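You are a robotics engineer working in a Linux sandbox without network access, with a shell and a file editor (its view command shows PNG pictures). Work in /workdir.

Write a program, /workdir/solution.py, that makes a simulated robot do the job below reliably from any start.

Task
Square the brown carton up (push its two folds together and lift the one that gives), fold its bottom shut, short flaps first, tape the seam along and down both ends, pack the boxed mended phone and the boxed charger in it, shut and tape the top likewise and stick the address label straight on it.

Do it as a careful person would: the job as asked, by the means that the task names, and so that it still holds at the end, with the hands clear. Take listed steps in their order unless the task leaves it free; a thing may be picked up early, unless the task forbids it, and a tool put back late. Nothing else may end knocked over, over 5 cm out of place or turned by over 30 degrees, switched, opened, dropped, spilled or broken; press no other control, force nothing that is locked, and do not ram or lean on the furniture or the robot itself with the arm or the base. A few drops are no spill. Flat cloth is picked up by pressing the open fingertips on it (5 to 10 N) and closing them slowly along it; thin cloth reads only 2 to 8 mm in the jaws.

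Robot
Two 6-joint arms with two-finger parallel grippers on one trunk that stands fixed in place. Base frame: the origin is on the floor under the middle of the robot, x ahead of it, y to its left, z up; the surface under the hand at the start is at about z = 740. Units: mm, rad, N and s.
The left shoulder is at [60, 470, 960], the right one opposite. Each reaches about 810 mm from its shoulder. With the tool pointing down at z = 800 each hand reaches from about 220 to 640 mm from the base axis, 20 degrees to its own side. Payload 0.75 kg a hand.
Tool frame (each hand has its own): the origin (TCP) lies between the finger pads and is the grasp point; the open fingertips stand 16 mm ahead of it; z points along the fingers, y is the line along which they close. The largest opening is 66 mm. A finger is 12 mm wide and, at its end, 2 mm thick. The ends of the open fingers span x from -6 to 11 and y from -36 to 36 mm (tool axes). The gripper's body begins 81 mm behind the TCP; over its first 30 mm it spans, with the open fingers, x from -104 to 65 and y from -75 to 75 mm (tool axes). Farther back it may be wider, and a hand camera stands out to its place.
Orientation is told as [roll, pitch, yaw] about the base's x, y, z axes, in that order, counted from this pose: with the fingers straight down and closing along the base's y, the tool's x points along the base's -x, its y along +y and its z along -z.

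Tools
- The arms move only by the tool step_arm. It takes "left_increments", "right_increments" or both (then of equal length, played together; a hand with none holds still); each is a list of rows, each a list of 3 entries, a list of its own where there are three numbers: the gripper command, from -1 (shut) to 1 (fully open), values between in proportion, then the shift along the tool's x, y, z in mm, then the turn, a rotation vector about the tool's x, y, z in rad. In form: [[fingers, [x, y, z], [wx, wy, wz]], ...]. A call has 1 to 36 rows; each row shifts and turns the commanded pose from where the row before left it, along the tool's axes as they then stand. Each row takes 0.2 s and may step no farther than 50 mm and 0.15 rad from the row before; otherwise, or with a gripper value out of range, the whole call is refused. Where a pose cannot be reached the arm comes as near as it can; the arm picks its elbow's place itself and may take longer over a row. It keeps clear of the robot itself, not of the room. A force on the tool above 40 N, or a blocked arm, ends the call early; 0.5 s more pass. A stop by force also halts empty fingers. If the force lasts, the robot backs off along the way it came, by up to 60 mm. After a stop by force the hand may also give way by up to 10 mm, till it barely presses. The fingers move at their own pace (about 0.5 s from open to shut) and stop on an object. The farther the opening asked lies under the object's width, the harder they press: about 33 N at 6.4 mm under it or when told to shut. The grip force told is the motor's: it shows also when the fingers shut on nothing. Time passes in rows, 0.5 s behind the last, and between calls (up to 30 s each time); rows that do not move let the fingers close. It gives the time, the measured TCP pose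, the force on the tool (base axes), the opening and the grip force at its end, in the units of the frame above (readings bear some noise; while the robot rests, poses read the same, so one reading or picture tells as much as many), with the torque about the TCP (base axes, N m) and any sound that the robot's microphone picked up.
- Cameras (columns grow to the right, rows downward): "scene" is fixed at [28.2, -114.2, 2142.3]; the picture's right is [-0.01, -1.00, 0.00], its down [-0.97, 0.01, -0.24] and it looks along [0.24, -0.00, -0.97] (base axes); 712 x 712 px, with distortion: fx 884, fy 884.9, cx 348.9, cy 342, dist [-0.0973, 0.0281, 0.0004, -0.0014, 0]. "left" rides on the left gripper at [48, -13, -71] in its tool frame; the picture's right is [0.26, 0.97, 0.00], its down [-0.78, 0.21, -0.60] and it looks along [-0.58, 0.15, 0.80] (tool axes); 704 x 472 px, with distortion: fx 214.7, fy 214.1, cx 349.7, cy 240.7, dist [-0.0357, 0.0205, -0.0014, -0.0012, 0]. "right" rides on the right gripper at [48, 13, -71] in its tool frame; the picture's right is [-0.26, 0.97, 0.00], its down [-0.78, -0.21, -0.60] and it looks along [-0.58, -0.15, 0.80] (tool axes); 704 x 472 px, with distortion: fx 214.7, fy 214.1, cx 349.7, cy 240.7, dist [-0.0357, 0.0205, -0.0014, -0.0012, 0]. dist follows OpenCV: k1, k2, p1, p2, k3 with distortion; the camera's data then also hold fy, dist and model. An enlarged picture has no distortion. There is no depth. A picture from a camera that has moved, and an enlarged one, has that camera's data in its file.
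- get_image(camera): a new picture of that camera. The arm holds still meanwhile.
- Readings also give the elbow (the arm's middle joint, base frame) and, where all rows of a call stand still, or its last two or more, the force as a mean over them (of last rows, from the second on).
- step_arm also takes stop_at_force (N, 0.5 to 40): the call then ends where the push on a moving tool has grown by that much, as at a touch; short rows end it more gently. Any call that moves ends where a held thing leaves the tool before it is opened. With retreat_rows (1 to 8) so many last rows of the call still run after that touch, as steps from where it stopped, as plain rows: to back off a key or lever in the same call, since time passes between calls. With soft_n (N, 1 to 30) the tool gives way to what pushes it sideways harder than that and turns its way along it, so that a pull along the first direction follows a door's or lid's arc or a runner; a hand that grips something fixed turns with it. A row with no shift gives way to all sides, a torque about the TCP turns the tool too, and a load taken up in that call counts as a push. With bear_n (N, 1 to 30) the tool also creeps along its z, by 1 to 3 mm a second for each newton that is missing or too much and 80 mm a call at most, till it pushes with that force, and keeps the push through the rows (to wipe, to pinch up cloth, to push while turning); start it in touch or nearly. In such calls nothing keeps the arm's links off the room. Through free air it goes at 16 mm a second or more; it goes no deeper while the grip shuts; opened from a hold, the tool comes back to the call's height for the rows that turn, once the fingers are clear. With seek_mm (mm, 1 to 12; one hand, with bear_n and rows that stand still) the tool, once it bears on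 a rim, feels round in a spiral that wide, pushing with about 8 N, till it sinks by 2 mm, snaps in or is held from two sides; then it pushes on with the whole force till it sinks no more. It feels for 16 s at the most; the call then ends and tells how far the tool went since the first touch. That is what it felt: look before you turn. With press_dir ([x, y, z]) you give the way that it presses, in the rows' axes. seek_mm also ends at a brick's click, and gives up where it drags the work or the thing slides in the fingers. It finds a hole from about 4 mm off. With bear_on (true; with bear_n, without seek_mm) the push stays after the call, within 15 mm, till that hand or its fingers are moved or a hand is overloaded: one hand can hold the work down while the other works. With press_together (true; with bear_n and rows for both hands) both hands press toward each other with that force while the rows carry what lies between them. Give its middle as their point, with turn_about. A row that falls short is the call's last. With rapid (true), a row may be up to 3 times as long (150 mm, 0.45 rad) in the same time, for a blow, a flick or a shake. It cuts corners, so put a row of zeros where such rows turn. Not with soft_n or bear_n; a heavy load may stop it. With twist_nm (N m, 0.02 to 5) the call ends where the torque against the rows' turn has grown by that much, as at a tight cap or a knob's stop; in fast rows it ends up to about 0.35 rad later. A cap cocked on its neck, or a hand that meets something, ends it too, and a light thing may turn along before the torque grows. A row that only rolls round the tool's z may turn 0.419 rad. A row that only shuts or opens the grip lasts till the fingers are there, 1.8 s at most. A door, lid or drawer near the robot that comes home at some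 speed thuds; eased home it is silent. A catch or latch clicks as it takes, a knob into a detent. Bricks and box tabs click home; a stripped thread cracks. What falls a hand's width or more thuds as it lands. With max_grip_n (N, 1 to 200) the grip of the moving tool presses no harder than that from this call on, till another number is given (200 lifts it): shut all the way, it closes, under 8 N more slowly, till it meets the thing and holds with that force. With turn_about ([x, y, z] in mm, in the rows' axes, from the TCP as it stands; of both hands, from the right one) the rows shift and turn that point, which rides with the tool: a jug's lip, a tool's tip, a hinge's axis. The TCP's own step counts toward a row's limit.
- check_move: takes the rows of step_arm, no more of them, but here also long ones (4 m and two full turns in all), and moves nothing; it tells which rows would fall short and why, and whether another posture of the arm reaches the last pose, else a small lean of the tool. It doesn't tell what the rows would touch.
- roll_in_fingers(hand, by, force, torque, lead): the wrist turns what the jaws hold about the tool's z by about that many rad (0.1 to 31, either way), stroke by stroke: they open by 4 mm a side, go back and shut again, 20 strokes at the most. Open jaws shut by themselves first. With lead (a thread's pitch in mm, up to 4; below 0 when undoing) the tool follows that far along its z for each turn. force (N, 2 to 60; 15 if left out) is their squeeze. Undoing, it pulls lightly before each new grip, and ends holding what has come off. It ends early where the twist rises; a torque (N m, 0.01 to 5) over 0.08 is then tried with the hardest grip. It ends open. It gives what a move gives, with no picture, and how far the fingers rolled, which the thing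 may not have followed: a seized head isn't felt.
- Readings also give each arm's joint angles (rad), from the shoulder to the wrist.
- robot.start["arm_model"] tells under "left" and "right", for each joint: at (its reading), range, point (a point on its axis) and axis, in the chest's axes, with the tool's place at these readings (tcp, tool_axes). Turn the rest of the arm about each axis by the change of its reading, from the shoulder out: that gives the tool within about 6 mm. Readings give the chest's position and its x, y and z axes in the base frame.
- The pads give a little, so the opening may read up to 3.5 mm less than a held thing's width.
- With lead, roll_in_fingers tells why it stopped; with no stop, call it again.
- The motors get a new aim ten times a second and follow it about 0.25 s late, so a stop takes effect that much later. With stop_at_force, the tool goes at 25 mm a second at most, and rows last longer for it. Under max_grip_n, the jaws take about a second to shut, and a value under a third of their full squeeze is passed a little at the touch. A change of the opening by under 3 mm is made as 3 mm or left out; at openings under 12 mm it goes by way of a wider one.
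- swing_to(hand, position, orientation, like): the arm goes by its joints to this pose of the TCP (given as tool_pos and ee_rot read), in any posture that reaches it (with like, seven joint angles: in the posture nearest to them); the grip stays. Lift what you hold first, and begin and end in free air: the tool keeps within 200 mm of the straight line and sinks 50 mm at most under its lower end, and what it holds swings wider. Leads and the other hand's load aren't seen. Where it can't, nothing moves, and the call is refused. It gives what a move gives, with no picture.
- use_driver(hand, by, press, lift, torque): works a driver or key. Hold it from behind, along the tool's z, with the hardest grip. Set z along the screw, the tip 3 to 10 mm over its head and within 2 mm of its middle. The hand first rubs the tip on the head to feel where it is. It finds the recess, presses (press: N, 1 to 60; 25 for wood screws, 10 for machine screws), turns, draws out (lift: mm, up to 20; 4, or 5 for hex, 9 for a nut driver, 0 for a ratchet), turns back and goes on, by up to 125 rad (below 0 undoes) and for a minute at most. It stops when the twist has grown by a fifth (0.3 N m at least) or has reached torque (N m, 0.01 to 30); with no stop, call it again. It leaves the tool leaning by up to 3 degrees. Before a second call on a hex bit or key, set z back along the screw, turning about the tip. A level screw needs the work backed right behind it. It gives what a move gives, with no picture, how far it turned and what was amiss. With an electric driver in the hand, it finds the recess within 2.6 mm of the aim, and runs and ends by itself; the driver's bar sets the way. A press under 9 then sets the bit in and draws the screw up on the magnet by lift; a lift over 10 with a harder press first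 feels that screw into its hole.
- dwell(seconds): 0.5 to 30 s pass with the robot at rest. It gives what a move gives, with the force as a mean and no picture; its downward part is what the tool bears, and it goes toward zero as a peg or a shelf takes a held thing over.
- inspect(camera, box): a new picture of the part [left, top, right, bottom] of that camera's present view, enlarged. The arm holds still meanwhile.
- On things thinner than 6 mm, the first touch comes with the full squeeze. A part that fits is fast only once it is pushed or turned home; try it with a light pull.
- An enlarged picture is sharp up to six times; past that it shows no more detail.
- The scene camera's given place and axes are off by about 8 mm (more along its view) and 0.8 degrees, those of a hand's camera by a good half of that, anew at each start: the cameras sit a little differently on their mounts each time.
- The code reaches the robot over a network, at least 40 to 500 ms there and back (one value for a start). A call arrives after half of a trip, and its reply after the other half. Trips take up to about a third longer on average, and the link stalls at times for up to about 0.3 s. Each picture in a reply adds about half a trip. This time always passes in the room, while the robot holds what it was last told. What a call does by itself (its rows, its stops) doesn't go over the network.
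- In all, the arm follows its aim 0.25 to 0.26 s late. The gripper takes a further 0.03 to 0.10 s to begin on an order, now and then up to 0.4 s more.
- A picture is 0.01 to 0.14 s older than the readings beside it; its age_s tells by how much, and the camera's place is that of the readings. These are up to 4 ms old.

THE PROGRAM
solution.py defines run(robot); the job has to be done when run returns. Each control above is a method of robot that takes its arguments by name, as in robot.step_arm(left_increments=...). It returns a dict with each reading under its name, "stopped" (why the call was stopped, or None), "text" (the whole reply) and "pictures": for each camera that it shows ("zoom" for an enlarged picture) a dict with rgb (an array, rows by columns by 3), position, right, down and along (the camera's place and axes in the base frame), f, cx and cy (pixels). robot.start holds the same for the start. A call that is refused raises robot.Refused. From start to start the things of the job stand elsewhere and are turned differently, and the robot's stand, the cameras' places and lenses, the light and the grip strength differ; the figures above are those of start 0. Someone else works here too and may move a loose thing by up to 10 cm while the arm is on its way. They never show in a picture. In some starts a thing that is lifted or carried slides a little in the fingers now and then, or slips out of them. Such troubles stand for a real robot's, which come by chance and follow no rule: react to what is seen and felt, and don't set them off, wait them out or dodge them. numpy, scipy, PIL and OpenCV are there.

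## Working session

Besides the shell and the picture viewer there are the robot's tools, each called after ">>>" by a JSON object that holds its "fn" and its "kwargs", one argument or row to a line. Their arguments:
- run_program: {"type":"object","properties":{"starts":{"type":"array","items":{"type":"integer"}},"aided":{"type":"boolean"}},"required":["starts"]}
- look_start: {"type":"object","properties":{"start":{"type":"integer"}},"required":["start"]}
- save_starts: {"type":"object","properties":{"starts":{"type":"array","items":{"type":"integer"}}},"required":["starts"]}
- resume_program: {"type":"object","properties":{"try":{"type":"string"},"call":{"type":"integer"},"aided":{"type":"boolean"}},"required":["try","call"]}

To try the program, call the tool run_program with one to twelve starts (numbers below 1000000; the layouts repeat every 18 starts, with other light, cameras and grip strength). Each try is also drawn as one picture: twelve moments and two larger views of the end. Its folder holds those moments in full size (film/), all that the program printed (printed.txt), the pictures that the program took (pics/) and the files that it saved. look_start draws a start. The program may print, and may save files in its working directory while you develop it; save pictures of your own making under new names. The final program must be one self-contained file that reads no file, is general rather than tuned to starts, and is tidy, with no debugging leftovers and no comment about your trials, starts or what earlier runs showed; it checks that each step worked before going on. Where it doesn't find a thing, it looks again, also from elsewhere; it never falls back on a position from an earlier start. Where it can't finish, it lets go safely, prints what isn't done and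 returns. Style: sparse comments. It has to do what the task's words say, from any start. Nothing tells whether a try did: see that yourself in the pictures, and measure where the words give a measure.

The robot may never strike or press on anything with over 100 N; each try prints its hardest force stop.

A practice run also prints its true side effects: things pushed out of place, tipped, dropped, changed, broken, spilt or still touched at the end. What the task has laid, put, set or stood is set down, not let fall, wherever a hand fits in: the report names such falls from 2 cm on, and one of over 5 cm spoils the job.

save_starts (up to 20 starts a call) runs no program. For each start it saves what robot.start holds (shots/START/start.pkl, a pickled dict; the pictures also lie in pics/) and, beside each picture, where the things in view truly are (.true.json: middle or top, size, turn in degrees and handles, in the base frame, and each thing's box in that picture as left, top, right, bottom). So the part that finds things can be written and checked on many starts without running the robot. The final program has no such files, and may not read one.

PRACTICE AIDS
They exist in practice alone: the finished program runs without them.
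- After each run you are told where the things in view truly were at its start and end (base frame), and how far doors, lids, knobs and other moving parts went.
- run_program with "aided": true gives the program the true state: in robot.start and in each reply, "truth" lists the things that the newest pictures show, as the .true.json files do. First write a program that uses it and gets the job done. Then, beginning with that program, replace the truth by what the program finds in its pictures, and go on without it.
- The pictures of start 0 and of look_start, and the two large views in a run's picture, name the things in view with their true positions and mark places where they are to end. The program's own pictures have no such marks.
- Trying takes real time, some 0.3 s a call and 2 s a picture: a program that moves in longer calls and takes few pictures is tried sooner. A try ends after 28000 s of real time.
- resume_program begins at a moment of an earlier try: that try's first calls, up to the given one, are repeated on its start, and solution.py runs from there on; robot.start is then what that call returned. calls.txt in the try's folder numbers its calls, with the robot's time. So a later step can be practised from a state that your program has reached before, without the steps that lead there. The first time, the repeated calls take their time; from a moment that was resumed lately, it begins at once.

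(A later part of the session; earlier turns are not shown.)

```bash
cd /workdir && for f in s7 s8 e13 e15 e16 e17 e18 e19 e5; do echo "#### $f"; cat dev/$f.py; done
```

```text
#### s7
def rim(g):
    M,u,v=stood(g);M=M+Z*50.5;world(g,(M,u,M[2]+76));return M,u,v
def up(w,d): return (w[0]+d,*w[1:])
def shorts(g):
    M,u,v=rim(g)
    def P(a,r=40,off=0):
        out=[];c,s=cs(a)
        for o in (-u,u):
            R=hand(lean(-o,np.interp(a,[0,90,120,150,170],[32,18,12,2,0]))+v*.18,u,v)
            out.append(at(M+o*110-Z*3.6+v*20+(Z*c-o*s)*r+(o*c+Z*s)*(4+off),R,-1))
        return out
    for h in SH: g.fingers(h,-1)
    enter2(g,[P(0,60,35),P(90),P(170)])
    pair(g,[P(0,40,15)])
    for a,b in ((0,100),(100,140),(140,160),(160,175)):
        pair(g,[P(a) for a in np.linspace(a,b,2+(b-a)//12)],step=12);g.say(f'to{b}','left','right')
    dwell(g,25);g.pic();g.say('held')
    pair(g,[P(a) for a in np.linspace(175,70,8)]+[P(30,120,20)],step=20);g.pic();g.say('off')
def turn(g):
    M,u,v=rim(g);M2=V(375,-160,M[2]);yaw=90-np.degrees(np.arctan2(v[1],v[0]))
    travel(g,'left',PARK['left'])
    def P(t,h=0,grip=-1):
        w=rot(Z,yaw*t)@v;return (M+(M2-M)*t-w*76.8+Z*(50+h),hand(-Z,w,-np.cross(Z,w)),grip)
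    g.enter('right',[P(0,60),P(0),P(.5),P(1)]);g.go('right',P(0,60,0),P(0,0,0));g.fingers('right',-1,max_grip_n=15)
    g.go('right',*[P(t,1) for t in np.linspace(0,1,6)],step=12,turn=.08);g.say('turned','right')
    g.fingers('right',0,max_grip_n=200);g.go('right',P(1,60,0));g.pic();g.say('off')
def longs(g):
    M,u,v=rim(g)
    def P(a,r=46,off=0):
        c,s=cs(a);return [at(M+o*75+(Z*c-o*s)*r+(o*c+Z*s)*(5+off),hand(lean(-o,42),v,u),-1) for o in (v,-v)]
    enter2(g,[P(0,55,40),P(0),P(90)]);pair(g,[P(0,46,15)])
    for a,b in ((0,30),(30,70),(70,100)):
        pair(g,[P(a) for a in np.linspace(a,b,4)],step=8);g.say(f'long{b}','left','right')
    dwell(g,20);pair(g,[P(a) for a in (80,60,40)]+[P(30,90,40)],step=15);g.pic();g.say('off');g.zoom(M,170)
def tape(g): pass
STEPS=[shorts,turn,longs,tape]
#### s8
ROLLER=V(295,-33.5,0);HOLD=V(112,0,0)
GT=np.c_[-X,Y,-Z]
def gun_hand(roller,Q,*grip): return (roller+Q@(HOLD-ROLLER),Q@GT.T,*grip)
def gun_load():
    P=[(s,0,0,16) for s in(10,35,60,85)]+[(190+33*np.cos(a),27+33*np.sin(a),0,36) for a in np.arange(6)*1.047]+[(255,-10,0,34),(293,-30,-12,20),(293,-30,12,20)]
    P=np.array(P,float);P[:,:3]=(P[:,:3]-HOLD)@GT.T;return P
def gsay(g,tag):
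    t=g.truth.get('red tape gun');a=g.arm['right'];o=''
    if t and 'handles' in t:
        c=GT.T@a.R.T@(V(*t['centre'])-a.p)+HOLD;h=GT.T@a.R.T@(V(*t['handles'][0])-a.p)+HOLD;o=f"c{c.round()} h{h.round()}"
    b=g.truth.get('brown carton');T=g.truth
    o=f"{tag} {g.clock} e{(a.p-a.des[0]).round()} er{np.degrees(rv(a.R@a.des[1].T))} F{a.f.round()} T{a.t.round(2).tolist()} g{a.gap} {o} {b and (b['centre'],b['yaw'])}"+' '.join(''.join(w[0] for w in k.split())+'='+str(v['now']) for k,v in sorted(T.items()) if k in('left wall','front bottom flap','back bottom flap'))
    print(' '.join(o.replace('.0,',',').replace('.0]',']').replace('. ',' ').replace('.]',']').split()))
def lift_way(g):
    t=g.seen['red tape gun'];Q0=rot(Z,t['yaw']);roller=V(*t['centre'])+Q0@(ROLLER-V(153.5,17,0))
    def P(roll,pitch,yaw=0,h=0,d=0):
        Q=Q0@rot(Z,yaw)@rot(Y,pitch)@rot(X,roll);low=29*abs(Q[2,2])+12*np.hypot(*Q[2,:2])
        return gun_hand(V(*roller[:2],740+low+h)+d,Q)
    return [P(0,0),P(0,6),P(15,14),P(30,20,-4),P(45,24,-8),P(55,26,-12),P(62,28,-16),P(65,30,-20,35,V(-20,10,0)),P(80,50,-25,100,V(-70,60,0)),P(90,75,-25,170,V(-110,130,0))]
def take_gun(g):
    M,u,v=rim(g);W=lift_way(g);g.gunway=W;g.fingers('right',1)
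    g.enter('right',[up(W[0],Z*90)]+W);g.go('right',up(W[0],Z*25),W[0],step=15);gsay(g,'at');g.fingers('right',-1);gsay(g,'shut')
    g.go('right',*W[1:4],step=12);gsay(g,'30');g.go('right',*W[4:7],step=12);gsay(g,'75');g.go('right',*W[7:],step=15);g.pic();gsay(g,'up');g.pic('right')
    g.arm['right'].load=gun_load();del g.seen['red tape gun']
def press_pose(M,u,v,h,k=-72):
    w=rot(Z,-20)@u;return at(M+u*k+Z*(5+h),hand(lean(w,22+max(h,0)*.15),np.cross(Z,w),-u),1)
def tape_pose(M,u,v,x,z,lam):
    s=lean(u,lam);return gun_hand(M+u*x+Z*z,np.c_[s,np.cross(-v,s),-v])
def press(g):
    g.arm['right'].weight=4.3
    M,u,v=rim(g);g.seen.pop('red tape gun',0);world(g,(M,u,M[2]+50));g.fingers('left',1)
    g.enter('left',[press_pose(M,u,v,75),press_pose(M,u,v,0)]);g.go('left',press_pose(M,u,v,30),press_pose(M,u,v,-20),step=8);g.say('pressed','left')
    g.seen.pop('red tape gun',0);world(g,(M,u,M[2]+5));g.enter('right',[tape_pose(M,u,v,145,-25,5),tape_pose(M,u,v,120,20,0),tape_pose(M,u,v,-120,20,10),tape_pose(M,u,v,-126,-50,55)]);g.pic();gsay(g,'ready')
def tape(g):
    M,u,v=rim(g);T=lambda *a:tape_pose(M,u,v,*a)
    for x in (140,121): g.go('right',T(x,-55,0),step=10);gsay(g,f'x{x}')
    for z in (-25,0): g.go('right',T(121,z,0),step=10);gsay(g,f'z{z}')
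    g.go('right',T(120,10,0),T(116,16,0),step=6);gsay(g,'corner')
    g.go('right',T(108,16,0),T(98,12,0),step=6);gsay(g,'over');g.zoom(M+u*60,130)
    for x in (60,20): g.go('right',T(x,10,0),step=10);gsay(g,f'x{x}')
    g.pic('right');g.pic('left');g.zoom(M+u*60,130)
def more(g): pass
STEPS=[take_gun,press,tape,more]
#### e13
def tsay(g,tag,h='right'):
    a=g.arm[h];T=g.truth;b=T.get('brown carton');t=T.get('red tape gun');o=''
    if t and 'handles' in t and h=='right':
        d=GT.T@a.R.T@(V(*t['centre'])-V(*t['handles'][0]));o=f"in{np.degrees(np.arctan2(d[1],d[0]))-10.3:.0f},{np.degrees(np.arctan2(d[2],d[0])):.0f}"
    e=a.p+a.R@a.point-a.des[0]-a.des[1]@a.point
    print(tag,'e',e.round().astype(int).tolist(),'F',a.f.round().astype(int).tolist(),'Ty',round(a.t[1],2),'g',a.gap,o,b and (b['centre'][:2],b['yaw']),T.get('left wall',{}).get('now'),g.heard);g.heard=''
def hold_pose(M,u,v,h,k=-45,w=0,az=-42,F=V(0,0,0)):
    d=rot(Z,az)@u;return at(M+u*k+v*w+Z*(7+h),hand(lean(d,45),np.cross(Z,d),Z),1,F)
def press(g):
    g.arm['right'].weight=4.3
    M,u,v=rim(g);g.seen.pop('red tape gun',0);world(g,(M,u,M[2]+50));g.fingers('left',1)
    g.enter('left',[hold_pose(M,u,v,58),hold_pose(M,u,v,0),hold_pose(M,u,v,0,-20,54,-85)]);g.go('left',hold_pose(M,u,v,40),hold_pose(M,u,v,0,F=-Z*17),step=8);tsay(g,'pressed','left');g.say('','left')
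    g.seen.pop('red tape gun',0);world(g,(M,u,M[2]+5));g.enter('right',[tape_pose(M,u,v,145,-25,5),tape_pose(M,u,v,120,20,0),tape_pose(M,u,v,-120,20,10),tape_pose(M,u,v,-126,-50,55)]);g.pic();tsay(g,'ready')
def in_hand(g):
    a=g.arm['right'];g.pic('right');t=g.truth['red tape gun'];c,h=(a.R.T@(V(*p)-a.p) for p in (t['centre'],t['handles'][0]))
    d=GT.T@(c-h);g.G=GT@rot(Y,-np.degrees(np.arctan2(d[2],d[0])));a.point=c+g.G@(ROLLER-V(153.5,17,0));print('roller in hand',a.point);g.seen.pop('red tape gun',0)
def roller(g,x,z,lam,F=V(0,0,0)):
    M,u,v=g.M;s=lean(u,lam);R=np.c_[s,np.cross(-v,s),-v]@g.G.T;return M+u*x+Z*z-R@g.arm['right'].point,R,-1,F
def tape(g):
    M,u,v=g.M=rim(g);a=g.arm['right'];T=lambda *k:roller(g,*k);in_hand(g)
    g.go('right',T(140,-58,0),T(126,-58,0),step=10);tsay(g,'free');x=114
    g.go('right',T(x,-58,0,-u*6));tsay(g,'push')
    for i in range(4):
        if a.t[1]<-.78: break
        x-=12;g.go('right',T(x,-58,0,-u*6));tsay(g,f'x{x}')
    for z in (-40,-22,-2): g.go('right',T(x,z,0,-u*6),step=5);tsay(g,f'z{z}')
    g.go('right',T(124,0,0),step=6);tsay(g,'eased')
    g.go('right',T(124,24,0),T(108,24,0),T(108,15.6,0,-Z*7),step=5);tsay(g,'top')
    for x in (80,55,30): g.go('right',T(x,15.6,3,-Z*7),step=7);tsay(g,f'x{x}')
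    for w in (hold_pose(M,u,v,25),hold_pose(M,u,v,20,-20,54,-85),hold_pose(M,u,v,0,-20,54,-85,-Z*20-u*3)):
        g.go('left',w,step=10);g.pic();tsay(g,'moved','left')
def near(g):
    M,u,v=g.M;a=g.arm['right'];T=lambda *k:roller(g,*k)
    for x,lam in ((-10,5),(-50,10),(-80,15),(-108,20)): g.go('right',T(x,15.6,lam,-Z*7),step=8,turn=.05);tsay(g,f'x{x}')
    g.go('right',T(-108,17,20),T(-122,17,45),T(-131,3,68),T(-131,-6,68),step=5,turn=.07);tsay(g,'corner');t0=a.t[1];x=-129
    for i in range(4):
        g.go('right',T(x,-6,68,u*6.5));tsay(g,f'push{x}')
        if a.t[1]>t0+.22: break
        x+=3
    for z in (-24,-42,-50,-58): g.go('right',T(x,z,68,u*6.5),step=5);tsay(g,f'z{z}')
    g.wall=x
def cut(g):
    M,u,v=g.M;T=lambda *k:roller(g,*k)
    for lam in (55,45,40,35,30,25):
        g.go('right',T(g.wall-max(0,35-lam)*.4,-58,lam,u*4),turn=.05);cut='snap' in g.heard;tsay(g,f'lam{lam}')
        if cut: break
    g.go('right',T(-150,-60,40),T(-170,30,40),step=10);tsay(g,'away')
    g.go('left',hold_pose(M,u,v,40,-20,54,-85),step=10);g.zoom(M-u*20,170)
def back(g):
    M,u,v=rim(g);world(g,(M,u,M[2]+5));in_hand(g);a=g.arm['right'];travel(g,'left',PARK['left'])
    def held(w):
        Q=w[1]@GT;R=Q@g.G.T;return w[0]+Q@(ROLLER-HOLD)-R@a.point,R
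    W=[held(w) for w in g.gunway[::-1]];g.enter('right',W);g.go('right',*W[1:4],step=15);gsay(g,'low');a.weight=2.5
    g.go('right',*W[4:],step=12);gsay(g,'down');a.weight=0;a.load=None;g.fingers('right',1);g.go('right',up(W[-1],Z*90));g.pic();print(g.truth['red tape gun'])
    world(g,(M,u,M[2]+5));travel(g,'right',PARK['right'])
def label_pose(g,s,h=0,pitch=20,grip=1):
    t=g.label;d=rot(Z,t['yaw']+90)@X;c,sn=cs(pitch);return at(V(*t['centre'])+d*(s-57)+Z*h,hand(d*c-Z*sn,Z,Y),grip)
def look(g):
    g.pic();g.label=g.seen['address label'];g.zoom(g.label['centre'],100)
    g.fingers('left',1);g.enter('left',[label_pose(g,-30,50,40)]);g.pic('left')
STEPS=[near,cut,back,look,more]
#### e15
def lsay(g,tag):
    g.pic('left');t=g.truth.get('address label');a=g.arm['left'];o=''
    if t: o=f"{t['centre']} y{t['yaw']} t{t['tilt']} z{t['foot_top_z']} in{a.R.T@(V(*t['centre'])-a.p)}"
    print(tag,'e',(a.p-a.des[0]).round(),'F',a.f.round(),'g',a.gap,o,g.heard);g.heard=''
def peel(g):
    L=lambda *a,**k:label_pose(g,*a,**k)
    g.go('left',L(-25,10,18,0),L(-15,0,15,0),step=15);g.go('left',L(15,-.5,15,0),step=8);lsay(g,'at');g.fingers('left',-1,max_grip_n=20);lsay(g,'shut')
    g.go('left',L(12,10,15,-1),step=4);lsay(g,'up10');g.go('left',L(0,30,15,-1),step=5);lsay(g,'up30');g.go('left',L(-20,70,15,-1),step=8);lsay(g,'up70');g.zoom(g.label['centre'],130)
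    g.go('left',L(-20,160,15,-1));lsay(g,'up160')
def lay(g):
    M,u,v=rim(g);world(g,(M,u,M[2]+5));d=rot(Z,-70)@X;g.M=M
    def L(s,h,pitch=24,grip=-1): c,sn=cs(pitch);return at(M+d*(s-57)+Z*(3.6+h),hand(d*c-Z*sn,Z,np.cross(Z,d)),grip)
    g.enter('left',[L(15,70),L(15,10)]);lsay(g,'over')
    for h in (45,25,12,5): g.go('left',L(15,h),step=6);lsay(g,f'h{h}')
    g.zoom(M,130);g.L=L
def stick(g):
    M=g.M;d=rot(Z,-70)@X
    def L(s,h,pitch=24,grip=-1): c,sn=cs(pitch);return at(M+d*(s-57)+Z*(3.6+h),hand(d*c-Z*sn,Z,np.cross(Z,d)),grip)
    def P(s,h,F=0): return at(M+d*s+Z*(6+h),hand(lean(-d,25),np.cross(Z,d),Z),.3,-Z*F)
    g.enter('right',[P(40,50),P(40,0)]);g.go('right',P(40,5),P(40,0,8),step=8);lsay(g,'pressed')
    g.go('left',L(15,8,24,-.6));dwell(g,1);lsay(g,'open');g.go('left',L(-20,16,24,-.6),step=5);lsay(g,'back');g.go('left',L(-60,60,24,-.6));lsay(g,'away');g.zoom(M,130)
    g.go('right',P(-45,0,8),step=6);g.go('right',P(-45,40),P(100,100));lsay(g,'wiped');g.zoom(M,130)
def lay2(g): lay(g);del g.L
STEPS=[peel,lay2,stick,more]
#### e16
def box(g):
    g.pic();T=g.seen;M=(V(*T['brown carton']['centre'])+V(*T['back wall']['centre']))/2;u=rot(Z,T['brown carton']['yaw'])@X
    if u@V(1,1,0)<0: u=-u
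    return M,u,np.cross(Z,u)
def csay(g,tag):
    T=g.truth;b=T.get('brown carton',{});o=''
    for h,a in g.arm.items(): o+=f" {h[0]} e{(a.p-a.des[0]).round().astype(int).tolist()} F{a.f.round().astype(int).tolist()} T{a.t.round(1).tolist()}"
    print(tag,o,b.get('centre'),b.get('yaw'),b.get('tilt'),'pitch',pitch(T),' '.join(''.join(w[0] for w in k.split())+'='+str(v['now']) for k,v in sorted(T.items()) if k=='left wall' or 'top flap' in k),g.heard);g.heard=''
def pitch(T):
    for k in ('left wall','back wall','right wall'):
        if k in T: a=T[k]['axis'];return round(np.degrees(np.arctan2(-a[0],a[2])))
SENSE=-1
def flip(g):
    M,u,v=box(g);world(g,(M,u,M[2]+55));N=V(370,-110,0);z1=740+3.6+50.5
    def P(a,z,gap=-6,t=0):
        Q=rot(v,SENSE*a);e=Q@Z;tau=np.interp(a,[0,180],[12,-12]);c=M+(N-M)*t;c[2]=z;out=[]
        for s in (1,-1):
            R=hand(-s*v*cs(tau)[0]-e*cs(tau)[1],Q@u,-e)
            out.append(at(c-e*5+s*v*(78.6+gap+6*abs(cs(tau)[1])),R,.3))
        return out
    way=[P(0,890),P(0,935),P(15,940,t=.1),P(30,940,t=.2),P(45,940,t=.3),P(90,930,t=.6),P(135,905,t=.9),P(160,865,t=1),P(180,z1+15,t=1)]
    enter2(g,[P(0,M[2]+40,30),P(0,M[2])]+way+[P(180,z1,40,1)])
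    pair(g,[P(0,M[2],18),P(0,M[2],10)],step=20);pair(g,[P(0,M[2])],step=5);csay(g,'held')
    for k in way:
        pair(g,[k],step=15,turn=.08);g.pic();csay(g,'moved')
    pair(g,[P(180,z1,t=1)],step=5);csay(g,'down');pair(g,[P(180,z1,10,1),P(180,z1+30,50,1)],step=8);g.pic();csay(g,'free');g.zoom(M,200)
def more(g): pass
STEPS=[flip,more]
#### e17
def rim(g):
    M,u,v=box(g);M=M+Z*50.5;world(g,(M,u,M[2]+76));c,R,h=g.boxes['carton'];h[1]+=30;return M,u,v
def angle(g,M,o):
    T=g.seen;k=max(('front top flap','back top flap'),key=lambda k:(V(*T[k]['pivot'])-M)@o);return T[k]['now']
def splay(g):
    M,u,v=rim(g)
    def P(y,z,al): return [at(M+o*y+Z*z,hand(lean(-o,al),u,o),.3) for o in (v,-v)]
    def A(a,al,r=55): c,s=cs(a);return P(76.8+s*r-c*7,c*r+s*4,al)
    way=[P(44,52,25),P(62,52,22),A(20,12),A(40,8),A(55,8)]
    enter2(g,[P(60,120,25)]+way);pair(g,[P(44,90,25),way[0]],step=12);csay(g,'in')
    for w in way[1:]: pair(g,[w],step=8);csay(g,'out')
    pair(g,[A(40,8),A(20,12),P(75,110,15),P(130,150,15)],step=12);g.pic();csay(g,'off')
def yaw(g,N,deg,side,grip):
    M,u,v=rim(g);N=V(*N,M[2]);o=max((u,v,-v)[1:],key=lambda o:o@side);a=-angle(g,M,o);deg=(deg-np.degrees(np.arctan2(o[1],o[0]))+180)%360-180;print('yaw by',deg,a)
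    travel(g,'right',PARK['right'])
    def P(t,h=0,grip=-1):
        w=rot(Z,deg*t)@o;e=Z*cs(a)[0]+w*cs(a)[1];return (M+(N-M)*t+w*76.8+e*(50+h),hand(-e,w,sg*np.cross(Z,w)),grip)
    m={};b=g.arm['left']
    for sg in (1,-1): W=[P(t) for t in np.linspace(0,1,9)];m[sg]=b.margin(W,b.posture(W))
    sg=max(m,key=m.get);print(m)
    g.enter('left',[P(0,60)]+[P(t) for t in np.linspace(0,1,9)]);g.go('left',P(0,60,0),P(0,0,0));g.fingers('left',-1,max_grip_n=grip);csay(g,'pinched')
    for t in (0,.5): g.go('left',*[P(t,1) for t in np.linspace(t,t+.5,4)],step=12,turn=.08);csay(g,'turned')
    g.fingers('left',0,max_grip_n=200);g.go('left',P(1,60,0));g.pic();csay(g,'off')
def yaw1(g): yaw(g,(340,0),180,Y,20)
def put(g,name,k,fall,tilt):
    M,u,v=rim(g);m=max((v,-v),key=lambda o:o@X);t=g.seen[name];c=V(*t['centre']);H=t['size'][2];d=rot(Z,t['yaw'])@X;a=g.arm['left']
    d=max((d,-d),key=lambda d:d@V(1,-.3,0));del g.boxes[name.split()[-1]]
    def G(c,d,grip,Q=np.eye(3)): return at(c+Q@(d*10+Z*(H/2-16)),Q@hand(lean(d,12),np.cross(Z,d),d),grip)
    g.fingers('left',1);g.enter('left',[G(c+Z*80,d,1),G(c,d,1)]);g.go('left',G(c,d,1),step=12);g.fingers('left',-1,max_grip_n=30);print('gap',a.gap)
    g.go('left',G(c+Z*30,d,-1),step=10);g.go('left',G(c+Z*195,d,-1));print('gap',a.gap,'F',a.f)
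    B=lambda k,z,grip=-1,tilt=0:G(V(*M[:2],748+H/2+z)+u*k,m,grip,rot(np.cross(u,Z),tilt))
    k0=18;g.go('left',B(k0,185));g.pic('left');t=g.truth[name];print('in hand',a.R.T@(V(*t['centre'])-a.p),t['yaw'],t['tilt'],'err',V(*t['centre'])-M-u*k0)
    for w in (B(k0,120),B(k0,60),B(k0,fall+12),B(k,fall,-1,tilt)): g.go('left',w,step=10);csay(g,'down')
    g.fingers('left',.85,max_grip_n=200);g.go('left',B(k,fall+25,.85,tilt),B(k0,150,.85),step=12);g.pic('left');t=g.truth[name];print(name,t['centre'],t['yaw'],t['tilt']);csay(g,'out');g.go('left',B(k0,175,.85))
def pack(g):
    put(g,'boxed charger',-38,12,-6);put(g,'boxed mended phone',18,2,0);rim(g);travel(g,'left',PARK['left']);g.zoom(rim(g)[0],170)
def yaw2(g): yaw(g,(375,-160),90,-X,200)
shorts0=shorts;rim0=rim
def shorts(g):
    global rim
    rim=lambda g:(lambda M,u,v:(M,-u,-v))(*rim0(g));shorts0(g);rim=rim0
STEPS=[splay,yaw1,pack,shorts,yaw2,more]
#### e18
def longs(g):
    M,u,v=rim(g)
    def P(a,r=46,off=0):
        c,s=cs(a);return [at(M+o*75+(Z*c-o*s)*r+(o*c+Z*s)*(5+off),hand(lean(-o,42),v,u),-1) for o in (v,-v)]
    for h in SH: g.fingers(h,-1)
    enter2(g,[P(-20,55,45),P(0),P(90)]);pair(g,[P(-20,46,20)])
    for a,b in ((-20,30),(30,70),(70,100)):
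        pair(g,[P(a) for a in np.linspace(a,b,4)],step=8);csay(g,f'long{b}')
    dwell(g,20);pair(g,[P(a) for a in (80,60,40)]+[P(30,90,40)],step=15);g.pic();csay(g,'off');g.zoom(M,170)
def rim(g):
    M,u,v=box(g);M=M+Z*50.5;world(g,(M,u,M[2]+60));return M,u,v
def in_hand(g):
    a=g.arm['right'];g.pic('right');t=g.truth['red tape gun'];c,h=(a.R.T@(V(*p)-a.p) for p in (t['centre'],t['handles'][0]))
    d=GT.T@(c-h);g.G=GT@rot(Y,-np.degrees(np.arctan2(d[2],d[0])))@rot(Z,np.degrees(np.arctan2(d[1],np.hypot(d[0],d[2])))-10.3);a.point=c+g.G@(ROLLER-V(153.5,17,0));print('roller in hand',a.point,np.degrees(rv(GT.T@g.G)));g.seen.pop('red tape gun',0)
def near(g):
    M,u,v=g.M;a=g.arm['right'];T=lambda *k:roller(g,*k);in_hand(g)
    for x,lam in ((-10,12),(-50,16),(-80,22),(-108,28)): g.go('right',T(x,15.6,lam,-Z*7),step=8,turn=.05);tsay(g,f'x{x}')
    g.go('right',T(-108,17,28),T(-122,17,48),T(-131,3,58),T(-131,-6,58),step=5,turn=.07);tsay(g,'corner');in_hand(g);t0=a.t[1];x=-129
    for i in range(4):
        g.go('right',T(x,-6,58,u*6));tsay(g,f'push{x}')
        if a.t[1]>t0+.22: break
        x+=3
    for z,lam in ((-24,56),(-42,54),(-50,53),(-55,53)): g.go('right',T(x,z,lam,u*6),step=5);tsay(g,f'z{z}')
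    g.wall=x
def cut(g):
    M,u,v=g.M;T=lambda *k:roller(g,*k)
    for lam in (48,44,41,38,34,30):
        g.go('right',T(g.wall-max(0,40-lam)*.4,-55,lam,u*4),turn=.05);cut='snap' in g.heard;tsay(g,f'lam{lam}')
        if cut: break
    g.go('right',T(-145,-50,40),T(-160,30,40),step=10);tsay(g,'away')
    g.go('left',hold_pose(M,u,v,40,-20,54,-85),step=10);g.zoom(M-u*20,170)
def tape(g):
    M,u,v=g.M=rim(g);a=g.arm['right'];T=lambda *k:roller(g,*k);in_hand(g);L=12
    g.go('right',T(140,-56,L),T(126,-56,L),step=10);tsay(g,'free');x=116
    g.go('right',T(x,-56,L,-u*6));tsay(g,'push')
    for i in range(4):
        if a.t[1]<-.78: break
        x-=10;g.go('right',T(x,-56,L,-u*6));tsay(g,f'x{x}')
    for z in (-40,-22,-2): g.go('right',T(x,z,L,-u*6),step=5);tsay(g,f'z{z}')
    g.go('right',T(124,0,L),step=6);tsay(g,'eased')
    g.go('right',T(124,24,L),T(108,24,L),T(108,15.6,L,-Z*7),step=5);tsay(g,'top')
    for x in (80,55,30): g.go('right',T(x,15.6,L,-Z*7),step=7);tsay(g,f'x{x}')
    for w in (hold_pose(M,u,v,25),hold_pose(M,u,v,20,-20,54,-85),hold_pose(M,u,v,0,-20,54,-85,-Z*20-u*3)):
        g.go('left',w,step=10);g.pic();tsay(g,'moved','left')
STEPS=[longs,take_gun,press,tape,near,cut,back,more]
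#### e19
def wsay(g,tag):
    a=g.arm['right'];print('er',np.degrees(rv(a.R@a.des[1].T)),end=' ');tsay(g,tag)
def roller(g,x,z,lam,F=V(0,0,0),yaw=0):
    M,u,v=g.M;s=lean(u,lam);R=rot(Z,yaw)@np.c_[s,np.cross(-v,s),-v]@g.G.T;return M+u*x+Z*z-R@g.arm['right'].point,R,-1,F
def near(g):
    M,u,v=g.M;a=g.arm['right'];T=lambda *k,**w:roller(g,*k,**w);in_hand(g)
    for x,lam in ((-10,12),(-50,16),(-80,20),(-108,22)): g.go('right',T(x,15.6,lam,-Z*7),step=8,turn=.05)
    g.go('right',T(-108,17,22),T(-122,17,45),T(-131,3,66),T(-133,-9,66),step=5,turn=.07);in_hand(g)
    g.heard='';g.go('right',T(-133,-18,64),step=5)
    for x in (-128,-124,-121): g.go('right',T(x,-18,64,u*6.5));wsay(g,f'push{x}')
    for z,lam in ((-26,63),(-34,61),(-42,58),(-48,56),(-54,54)): g.go('right',T(x,z,lam,u*6.5),step=5);wsay(g,f'z{z}')
    g.wall=x
def peek(g):
    M,u,v=g.M;g.go('right',roller(g,-100,80,20),up(roller(g,-20,100,10),-v*200));g.zoom(M-u*100,110)
STEPS=[near,cut,peek,more]
#### e5
def run(robot):
    g=Rig(robot);log=[];T=dict(g.truth)
    joints(g,PARK);g.say('park','left','right')
    sc=[g.pic()];T.update(g.truth)
    sc+=[g.zoom(V(480,80,780),330),g.zoom(V(520,-340,780),330)];T.update(g.truth)
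    for i in range(8):
        joints(g,{h:VIEWS[h][i] for h in SH})
        for h in SH:
            P=g.pic(h);a=g.arm[h];log.append(dict(h=h,P=P,q=a.q.copy(),p=a.p.copy(),R=a.R.copy()))
        print(i,[(g.arm[h].q-VIEWS[h][i]).round(3).tolist() for h in SH]) if i==7 else 0
    joints(g,PARK)
    pickle.dump((sc,log,T),open('log.pkl','wb'))
```

```bash
cd /workdir && cat dev/fake.py dev/lay.py dev/geo2.py; python3 dev/lay.py; cat mont.py
```

```text
# offline kinematic stand-in: python3 dev/fake.py [STEP...] runs the built solution.py from its embedded mark
import sys,base64
src=open('/workdir/solution.py').read();exec(src)
def cloud(gap):
    P=[]
    def box(x,y,z,d=14):
        G=np.stack(np.meshgrid(*[np.linspace(a,b,max(2,int((b-a)/d)+1)) for a,b in (x,y,z)],indexing='ij'),-1);m=np.ones(G.shape[:3],bool);m[1:-1,1:-1,1:-1]=0;P.append(G[m])
    for z in np.arange(16,-76,-9):
        w=np.interp(z,[-50,16],[26,6]);o=np.interp(z,[-75,-38,16],[26,24,2])
        P.append(np.array([[x,s*(gap/2+y),z] for s in(-1,1) for x in(-w,w) for y in(0,o)]))
    box((-18,18),(-76,76),(-101,-78));box((18,65),(-22,22),(-95,-72));box((-113,-60),(-25,25),(-138,-95));box((-60,35),(-33,33),(-140,-101));box((-35,35),(-35,35),(-235,-140),24)
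    return np.vstack(P)
def arm_cloud(h,q,gap):
    p,R,P,A=fk(h,q,True);C=cloud(gap)@R.T+p;e,w=P[2],P[3];d=unit(w-e);a=unit(np.cross(d,Z+.01));b=np.cross(d,a)
    F=[e+(w-e)*t+35*(a*np.cos(k)+b*np.sin(k)) for t in np.linspace(0,1,10) for k in np.arange(6)*1.047]
    return np.vstack([C,F])
def box_dist(P,c,R,half):
    d=np.abs((P-c)@R)-half;return (np.linalg.norm(np.maximum(d,0),axis=1)+np.minimum(d.max(1),0)).min()
class Fake:
    Refused=RuntimeError
    def __init__(s,g,truth,boxes):
        s.q={h:a.qd.copy() for h,a in g.arm.items()};s.cmd={h:a.cmd for h,a in g.arm.items()};s.gap={h:66. for h in SH};s.t=0;s.truth=truth;s.boxes=boxes;s.low={};s.n=0;s.g=g
    def note(s,k,d):
        if d<s.low.get(k,(1e9,))[0]: s.low[k]=(d,s.n)
    def check(s):
        from scipy.spatial import cKDTree
        C={h:arm_cloud(h,s.q[h],s.gap[h]) for h in SH};s.note('arms',cKDTree(C['left']).query(C['right'])[0].min())
        for h in SH:
            q=s.q[h];s.note(h[0]+' joints',np.degrees(min((q-LO).min(),(HI-q).min(),q[2]-.36)));s.note(h[0]+' q4',np.degrees(abs(q[4])));s.note(h[0]+' table',C[h][:,2].min()-740)
            for k,b in s.boxes.items(): s.note(h[0]+' '+k,box_dist(C[h],*b))
    def reply(s):
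        s.n+=1;r={'clock':round(s.t,1),'stopped':None,'text':'','pictures':{'scene':{},'left':{},'right':{},'zoom':{}},'truth':s.truth}
        for h in SH:
            p,R=fk(h,s.q[h]);j=np.zeros(7);j[JI]=s.q[h]*SG[h]
            r.update({h+'_tool_pos':p,h+'_ee_rot':toE(R),h+'_joint angles':j,h+'_contact_force':[0,0,0],h+'_ft_torque':[0,0,0],h+'_finger_gap':s.gap[h],h+'_gripper_force':0})
        return r
    def step_arm(s,**kw):
        rows={h:kw[h+'_increments'] for h in SH if h+'_increments' in kw}
        for i in range(len(next(iter(rows.values())))):
            for h,r in rows.items():
                p,R=s.cmd[h];s.cmd[h]=(p+R@V(*r[i][1]),R@Rot.from_rotvec(r[i][2]).as_matrix());s.q[h]=ik(h,*s.cmd[h],s.q[h]);s.gap[h]=33*(r[i][0]+1)
            s.t+=.2;s.check()
        s.t+=.8;return s.reply()
    def inspect(s,**k): return s.reply()
    def swing_to(s,hand,position,orientation,like):
        q=V(*like)[JI]*SG[hand];q0=s.q[hand];zs=[]
        for t in np.linspace(0,1,12): s.q[hand]=q0+(q-q0)*t;s.check();zs.append(fk(hand,s.q[hand])[0][2])
        s.note('swing dip',50-(min(zs[0],zs[-1])-min(zs)));s.cmd[hand]=fk(hand,q);s.t+=3;return s.reply()
    def get_image(s,camera): return s.reply()
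    def dwell(s,seconds): s.t+=seconds;return s.reply()
    def report(s,tag):
        print('==',tag,f'{s.t:.0f}s',' '.join(f'[{k} {d:.0f}@{n}]' for k,(d,n) in s.low.items() if d<(15 if 'joints' in k or 'q4' in k else 30)));s.low={};s.n=0;s.t=0
def obstacles(T):
    B={'platform':(V(-200,0,783),np.eye(3),V(377,700,50))}
    for k in ('label feeder','red tape gun','boxed mended phone','boxed charger'):
        if k in T: B[k.split()[-1]]=(V(*T[k]['centre']),rot(Z,T[k]['yaw']),V(*T[k]['size'])/2)
    if 'leaflet' in T:
        t=T['leaflet'];B['leaflet']=(V(*t['centre']),rot(Z,t['yaw'])@rot(X,-36),V(210,4,164))
    return B
if __name__=='__main__':
    name,n,st=pickle.loads(base64.b64decode(RESUME));g=Rig.__new__(Rig);g.__dict__.update(st);g.arm={h:Arm(h) for h in SH}
    for h in SH: g.arm[h].__dict__.update(st['arm'][h])
    T=dict(g.seen);B=obstacles(T);g.robot=Fake(g,[dict(t,name=k) for k,t in T.items()],B);Rig.say=lambda *a:0;Rig.zoom=lambda *a,**k:0
    for a in sys.argv[1:] or [name]:
        if '=' in a or '(' in a: exec(a);continue
        import time;t0=time.time()
        try: globals()[a](g)
        except Failed as e: print('FAILED',e)
        g.robot.report(a+f' cpu{time.time()-t0:.0f}')
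import json,glob,numpy as np,cv2,pickle
def truth(s):
    T={}
    for f in sorted(glob.glob(f'shots/{s}/pics/*.true.json')):
        t=json.load(open(f))
        for x in (t if isinstance(t,list) else t.get('things',t)): T[x['name']]=x
    return T
if __name__=='__main__':
    W=[]
    for s in range(18):
        T=truth(s);im=np.full((300,480,3),255,np.uint8)
        def px(p): return np.int32(np.c_[(600-p[:,1])/3,(950-p[:,0])/3])
        o=f'{s:2d}'
        for n,t in T.items():
            if 'size' not in t or 'centre' not in t: continue
            a=np.radians(t['yaw']);u=np.array([np.cos(a),np.sin(a)]);v=np.array([-u[1],u[0]]);c=np.array(t['centre'][:2]);sx,sy=t['size'][:2]
            if n=='brown carton': c=c+u*75;sx,sy=370,250
            P=np.array([c+u*i*sx/2+v*j*sy/2 for i,j in ((1,1),(1,-1),(-1,-1),(-1,1))])
            col={'brown carton':(0,80,160),'boxed mended phone':(255,0,0),'boxed charger':(0,200,220),'red tape gun':(0,0,255),'label feeder':(0,0,0),'address label':(0,160,0),'leaflet':(200,0,200)}.get(n)
            cv2.polylines(im,[px(P)],True,col or (160,160,160),1,cv2.LINE_AA)
            if col and n!='address label': o+=f" {n.split()[-1][:4]} {t['centre'][0]:.0f},{t['centre'][1]:.0f},{t['yaw']:.0f}"
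        for y in (470,-470): cv2.circle(im,tuple(px(np.array([[60,y]]))[0].tolist()),190,(200,200,200),1)
        cv2.line(im,(0,260),(480,260),(120,120,120));cv2.line(im,(200,0),(200,300),(220,220,220))
        cv2.putText(im,str(s),(5,20),0,.6,(0,0,0));cv2.rectangle(im,(0,0),(479,299),(0,0,0));W.append(im);print(o)
    cv2.imwrite('pics/lay.png',np.vstack([np.hstack(W[i:i+3]) for i in range(0,18,3)]))
exec(open('dev/fake.py').read().split("if __name__")[0])
def setb(b):
    global GT
    GT=np.c_[V(-cs(b)[0],0,cs(b)[1]),Y,V(-cs(b)[1],0,-cs(b)[0])]
def way(M,az,l1):
    u=rot(Z,az)@X;v=np.cross(Z,u)
    K=np.array([(140,-58,12),(122,-58,12),(122,24,12),(30,15,12),(-108,15,20),(-125,15,45),(-131,-6,l1+5),(-126,-54,l1),(-126,-54,38),(-140,-50,40),(-150,30,40)],float)
    t=np.arange(0,len(K)-1+.01,.5);K=np.array([np.interp(t,np.arange(len(K)),k) for k in K.T]).T
    return [tape_pose(M,u,v,*k) for k in K],u,v
a=Arm('right');l=Arm('left');CL=cloud(22)
def ev(x,y,az,z=842.5,l1=53):
    W,u,v=way(V(x,y,z),az,l1);best=None
    for near in (V(0,0,1,2,1,0),V(0,0,1,0,-1,2.5),V(0,0,1,0,-1,-2.5)):
        q=a.ik(*W[0],near);q[3:]=wrap(q[3:]);Q=[]
        for w in W: q=a.ik(*w,q);Q.append(q)
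        Q=np.array(Q);m=min((Q-LO).min(),(HI-Q).min(),(Q[:,2]-.36).min(),(abs(Q[:,4])-.15).min())
        if not best or m>best[0]: best=(m,Q)
    m,Q=best;tq=max(gravity('right',q)[1]+jac('right',q)[2,1]*-4.3/1000 for q in Q)
    d=min(box_dist(CL@w[1].T+w[0],V(-200,0,783),np.eye(3),V(377,700,50)) for w in W[10:])
    return m,tq,d
if __name__=='__main__':
  for b in (0,):
    setb(b);print('tilt',b)
    for az in (-10,0,10):
      for x in (345,375,405,435):
        print(az,x,' | '.join('%5.2f %.1f %3.0f'%ev(x,y,az) for y in (-220,-160,-100,-40)))
  setb(0);print(ev(375,-160,0,916.5,68),ev(384,-90,0,916.5,68))
 0 cart 395,-110,-108 phon 271,123,-80 char 446,204,-162 feed 608,138,-88 gun 394,-471,10
 1 cart 366,-156,-73 phon 498,192,-75 char 375,31,-5 feed 635,112,-112 gun 444,-521,10
 2 cart 418,47,-93 phon 243,255,-87 char 432,240,-80 feed 559,265,-84
 3 cart 480,-30,-90 phon 381,276,-71 char 496,266,115 feed 641,205,-90
 4 cart 503,-60,-83 phon 348,245,93 char 381,102,89 feed 512,171,-81 gun 444,-471,10
 5 cart 355,-84,-102 phon 306,251,176 char 292,110,-80 feed 537,120,-79 gun 394,-471,10
 6 cart 404,-190,-90 phon 298,17,150 char 384,160,1 feed 541,55,-90 gun 394,-571,10 leaf 769,-285,-90
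 7 cart 362,-165,-84 phon 337,72,77 char 447,110,86 gun 444,-521,10 feed 574,77,-94 leaf 771,-209,-85
 8 cart 353,-244,-78 phon 374,82,-164 char 289,-34,-26 gun 394,-571,10 feed 562,40,-95 leaf 746,-313,-98
 9 cart 378,-125,-92 phon 313,136,102 char 458,108,-138 gun 444,-471,10 leaf 745,-247,-92 feed 632,121,-68
10 cart 277,-137,-93 phon 286,149,159 char 272,44,-8 feed 510,111,-108 leaf 619,-195,-89
11 phon 310,161,-51 char 431,193,106 feed 541,105,-90
12 cart 431,-226,-98 phon 349,75,-94 char 478,-39,4 feed 628,25,-121 gun 444,-571,10
13 cart 360,-23,-78 phon 230,230,-100 char 354,252,47 feed 510,264,-112 gun 344,-371,10
14 cart 313,-58,-101 phon 271,124,18 char 282,233,-43 feed 508,153,-122 leaf 662,-229,-94
15 cart 512,-139,-91 phon 450,66,14 char 419,203,89 feed 613,76,-85 gun 494,-521,10
16 cart 434,-3,-96 phon 260,162,-105 char 272,303,-68 feed 451,211,-78 leaf 699,-163,-92
17 cart 435,-138,-92 phon 252,91,-98 char 347,77,167 feed 546,122,-62 gun 394,-521,10 leaf 716,-282,-97
import sys,cv2,numpy as np
cols,size=int(sys.argv[1]),float(sys.argv[2]);W=[]
for f in sys.argv[3:]:
    f,_,crop=f.partition('@');im=cv2.imread(f)
    if crop: l,t,r,b=map(int,crop.split(','));im=im[t:b,l:r]
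    k=size if size<8 else size/im.shape[1];im=cv2.resize(im,None,fx=k,fy=k,interpolation=cv2.INTER_AREA if k<1 else cv2.INTER_CUBIC);cv2.putText(im,f.split('/')[-1],(4,14),0,.45,(0,255,255));W.append(im)
h,w=max(i.shape[0] for i in W),max(i.shape[1] for i in W);rows=-(-len(W)//cols);o=np.zeros((h*rows,w*cols,3),np.uint8)
for i,im in enumerate(W): o[i//cols*h:,i%cols*w:][:im.shape[0],:im.shape[1]]=im
cv2.imwrite('/workdir/pics/m.png',o)
```

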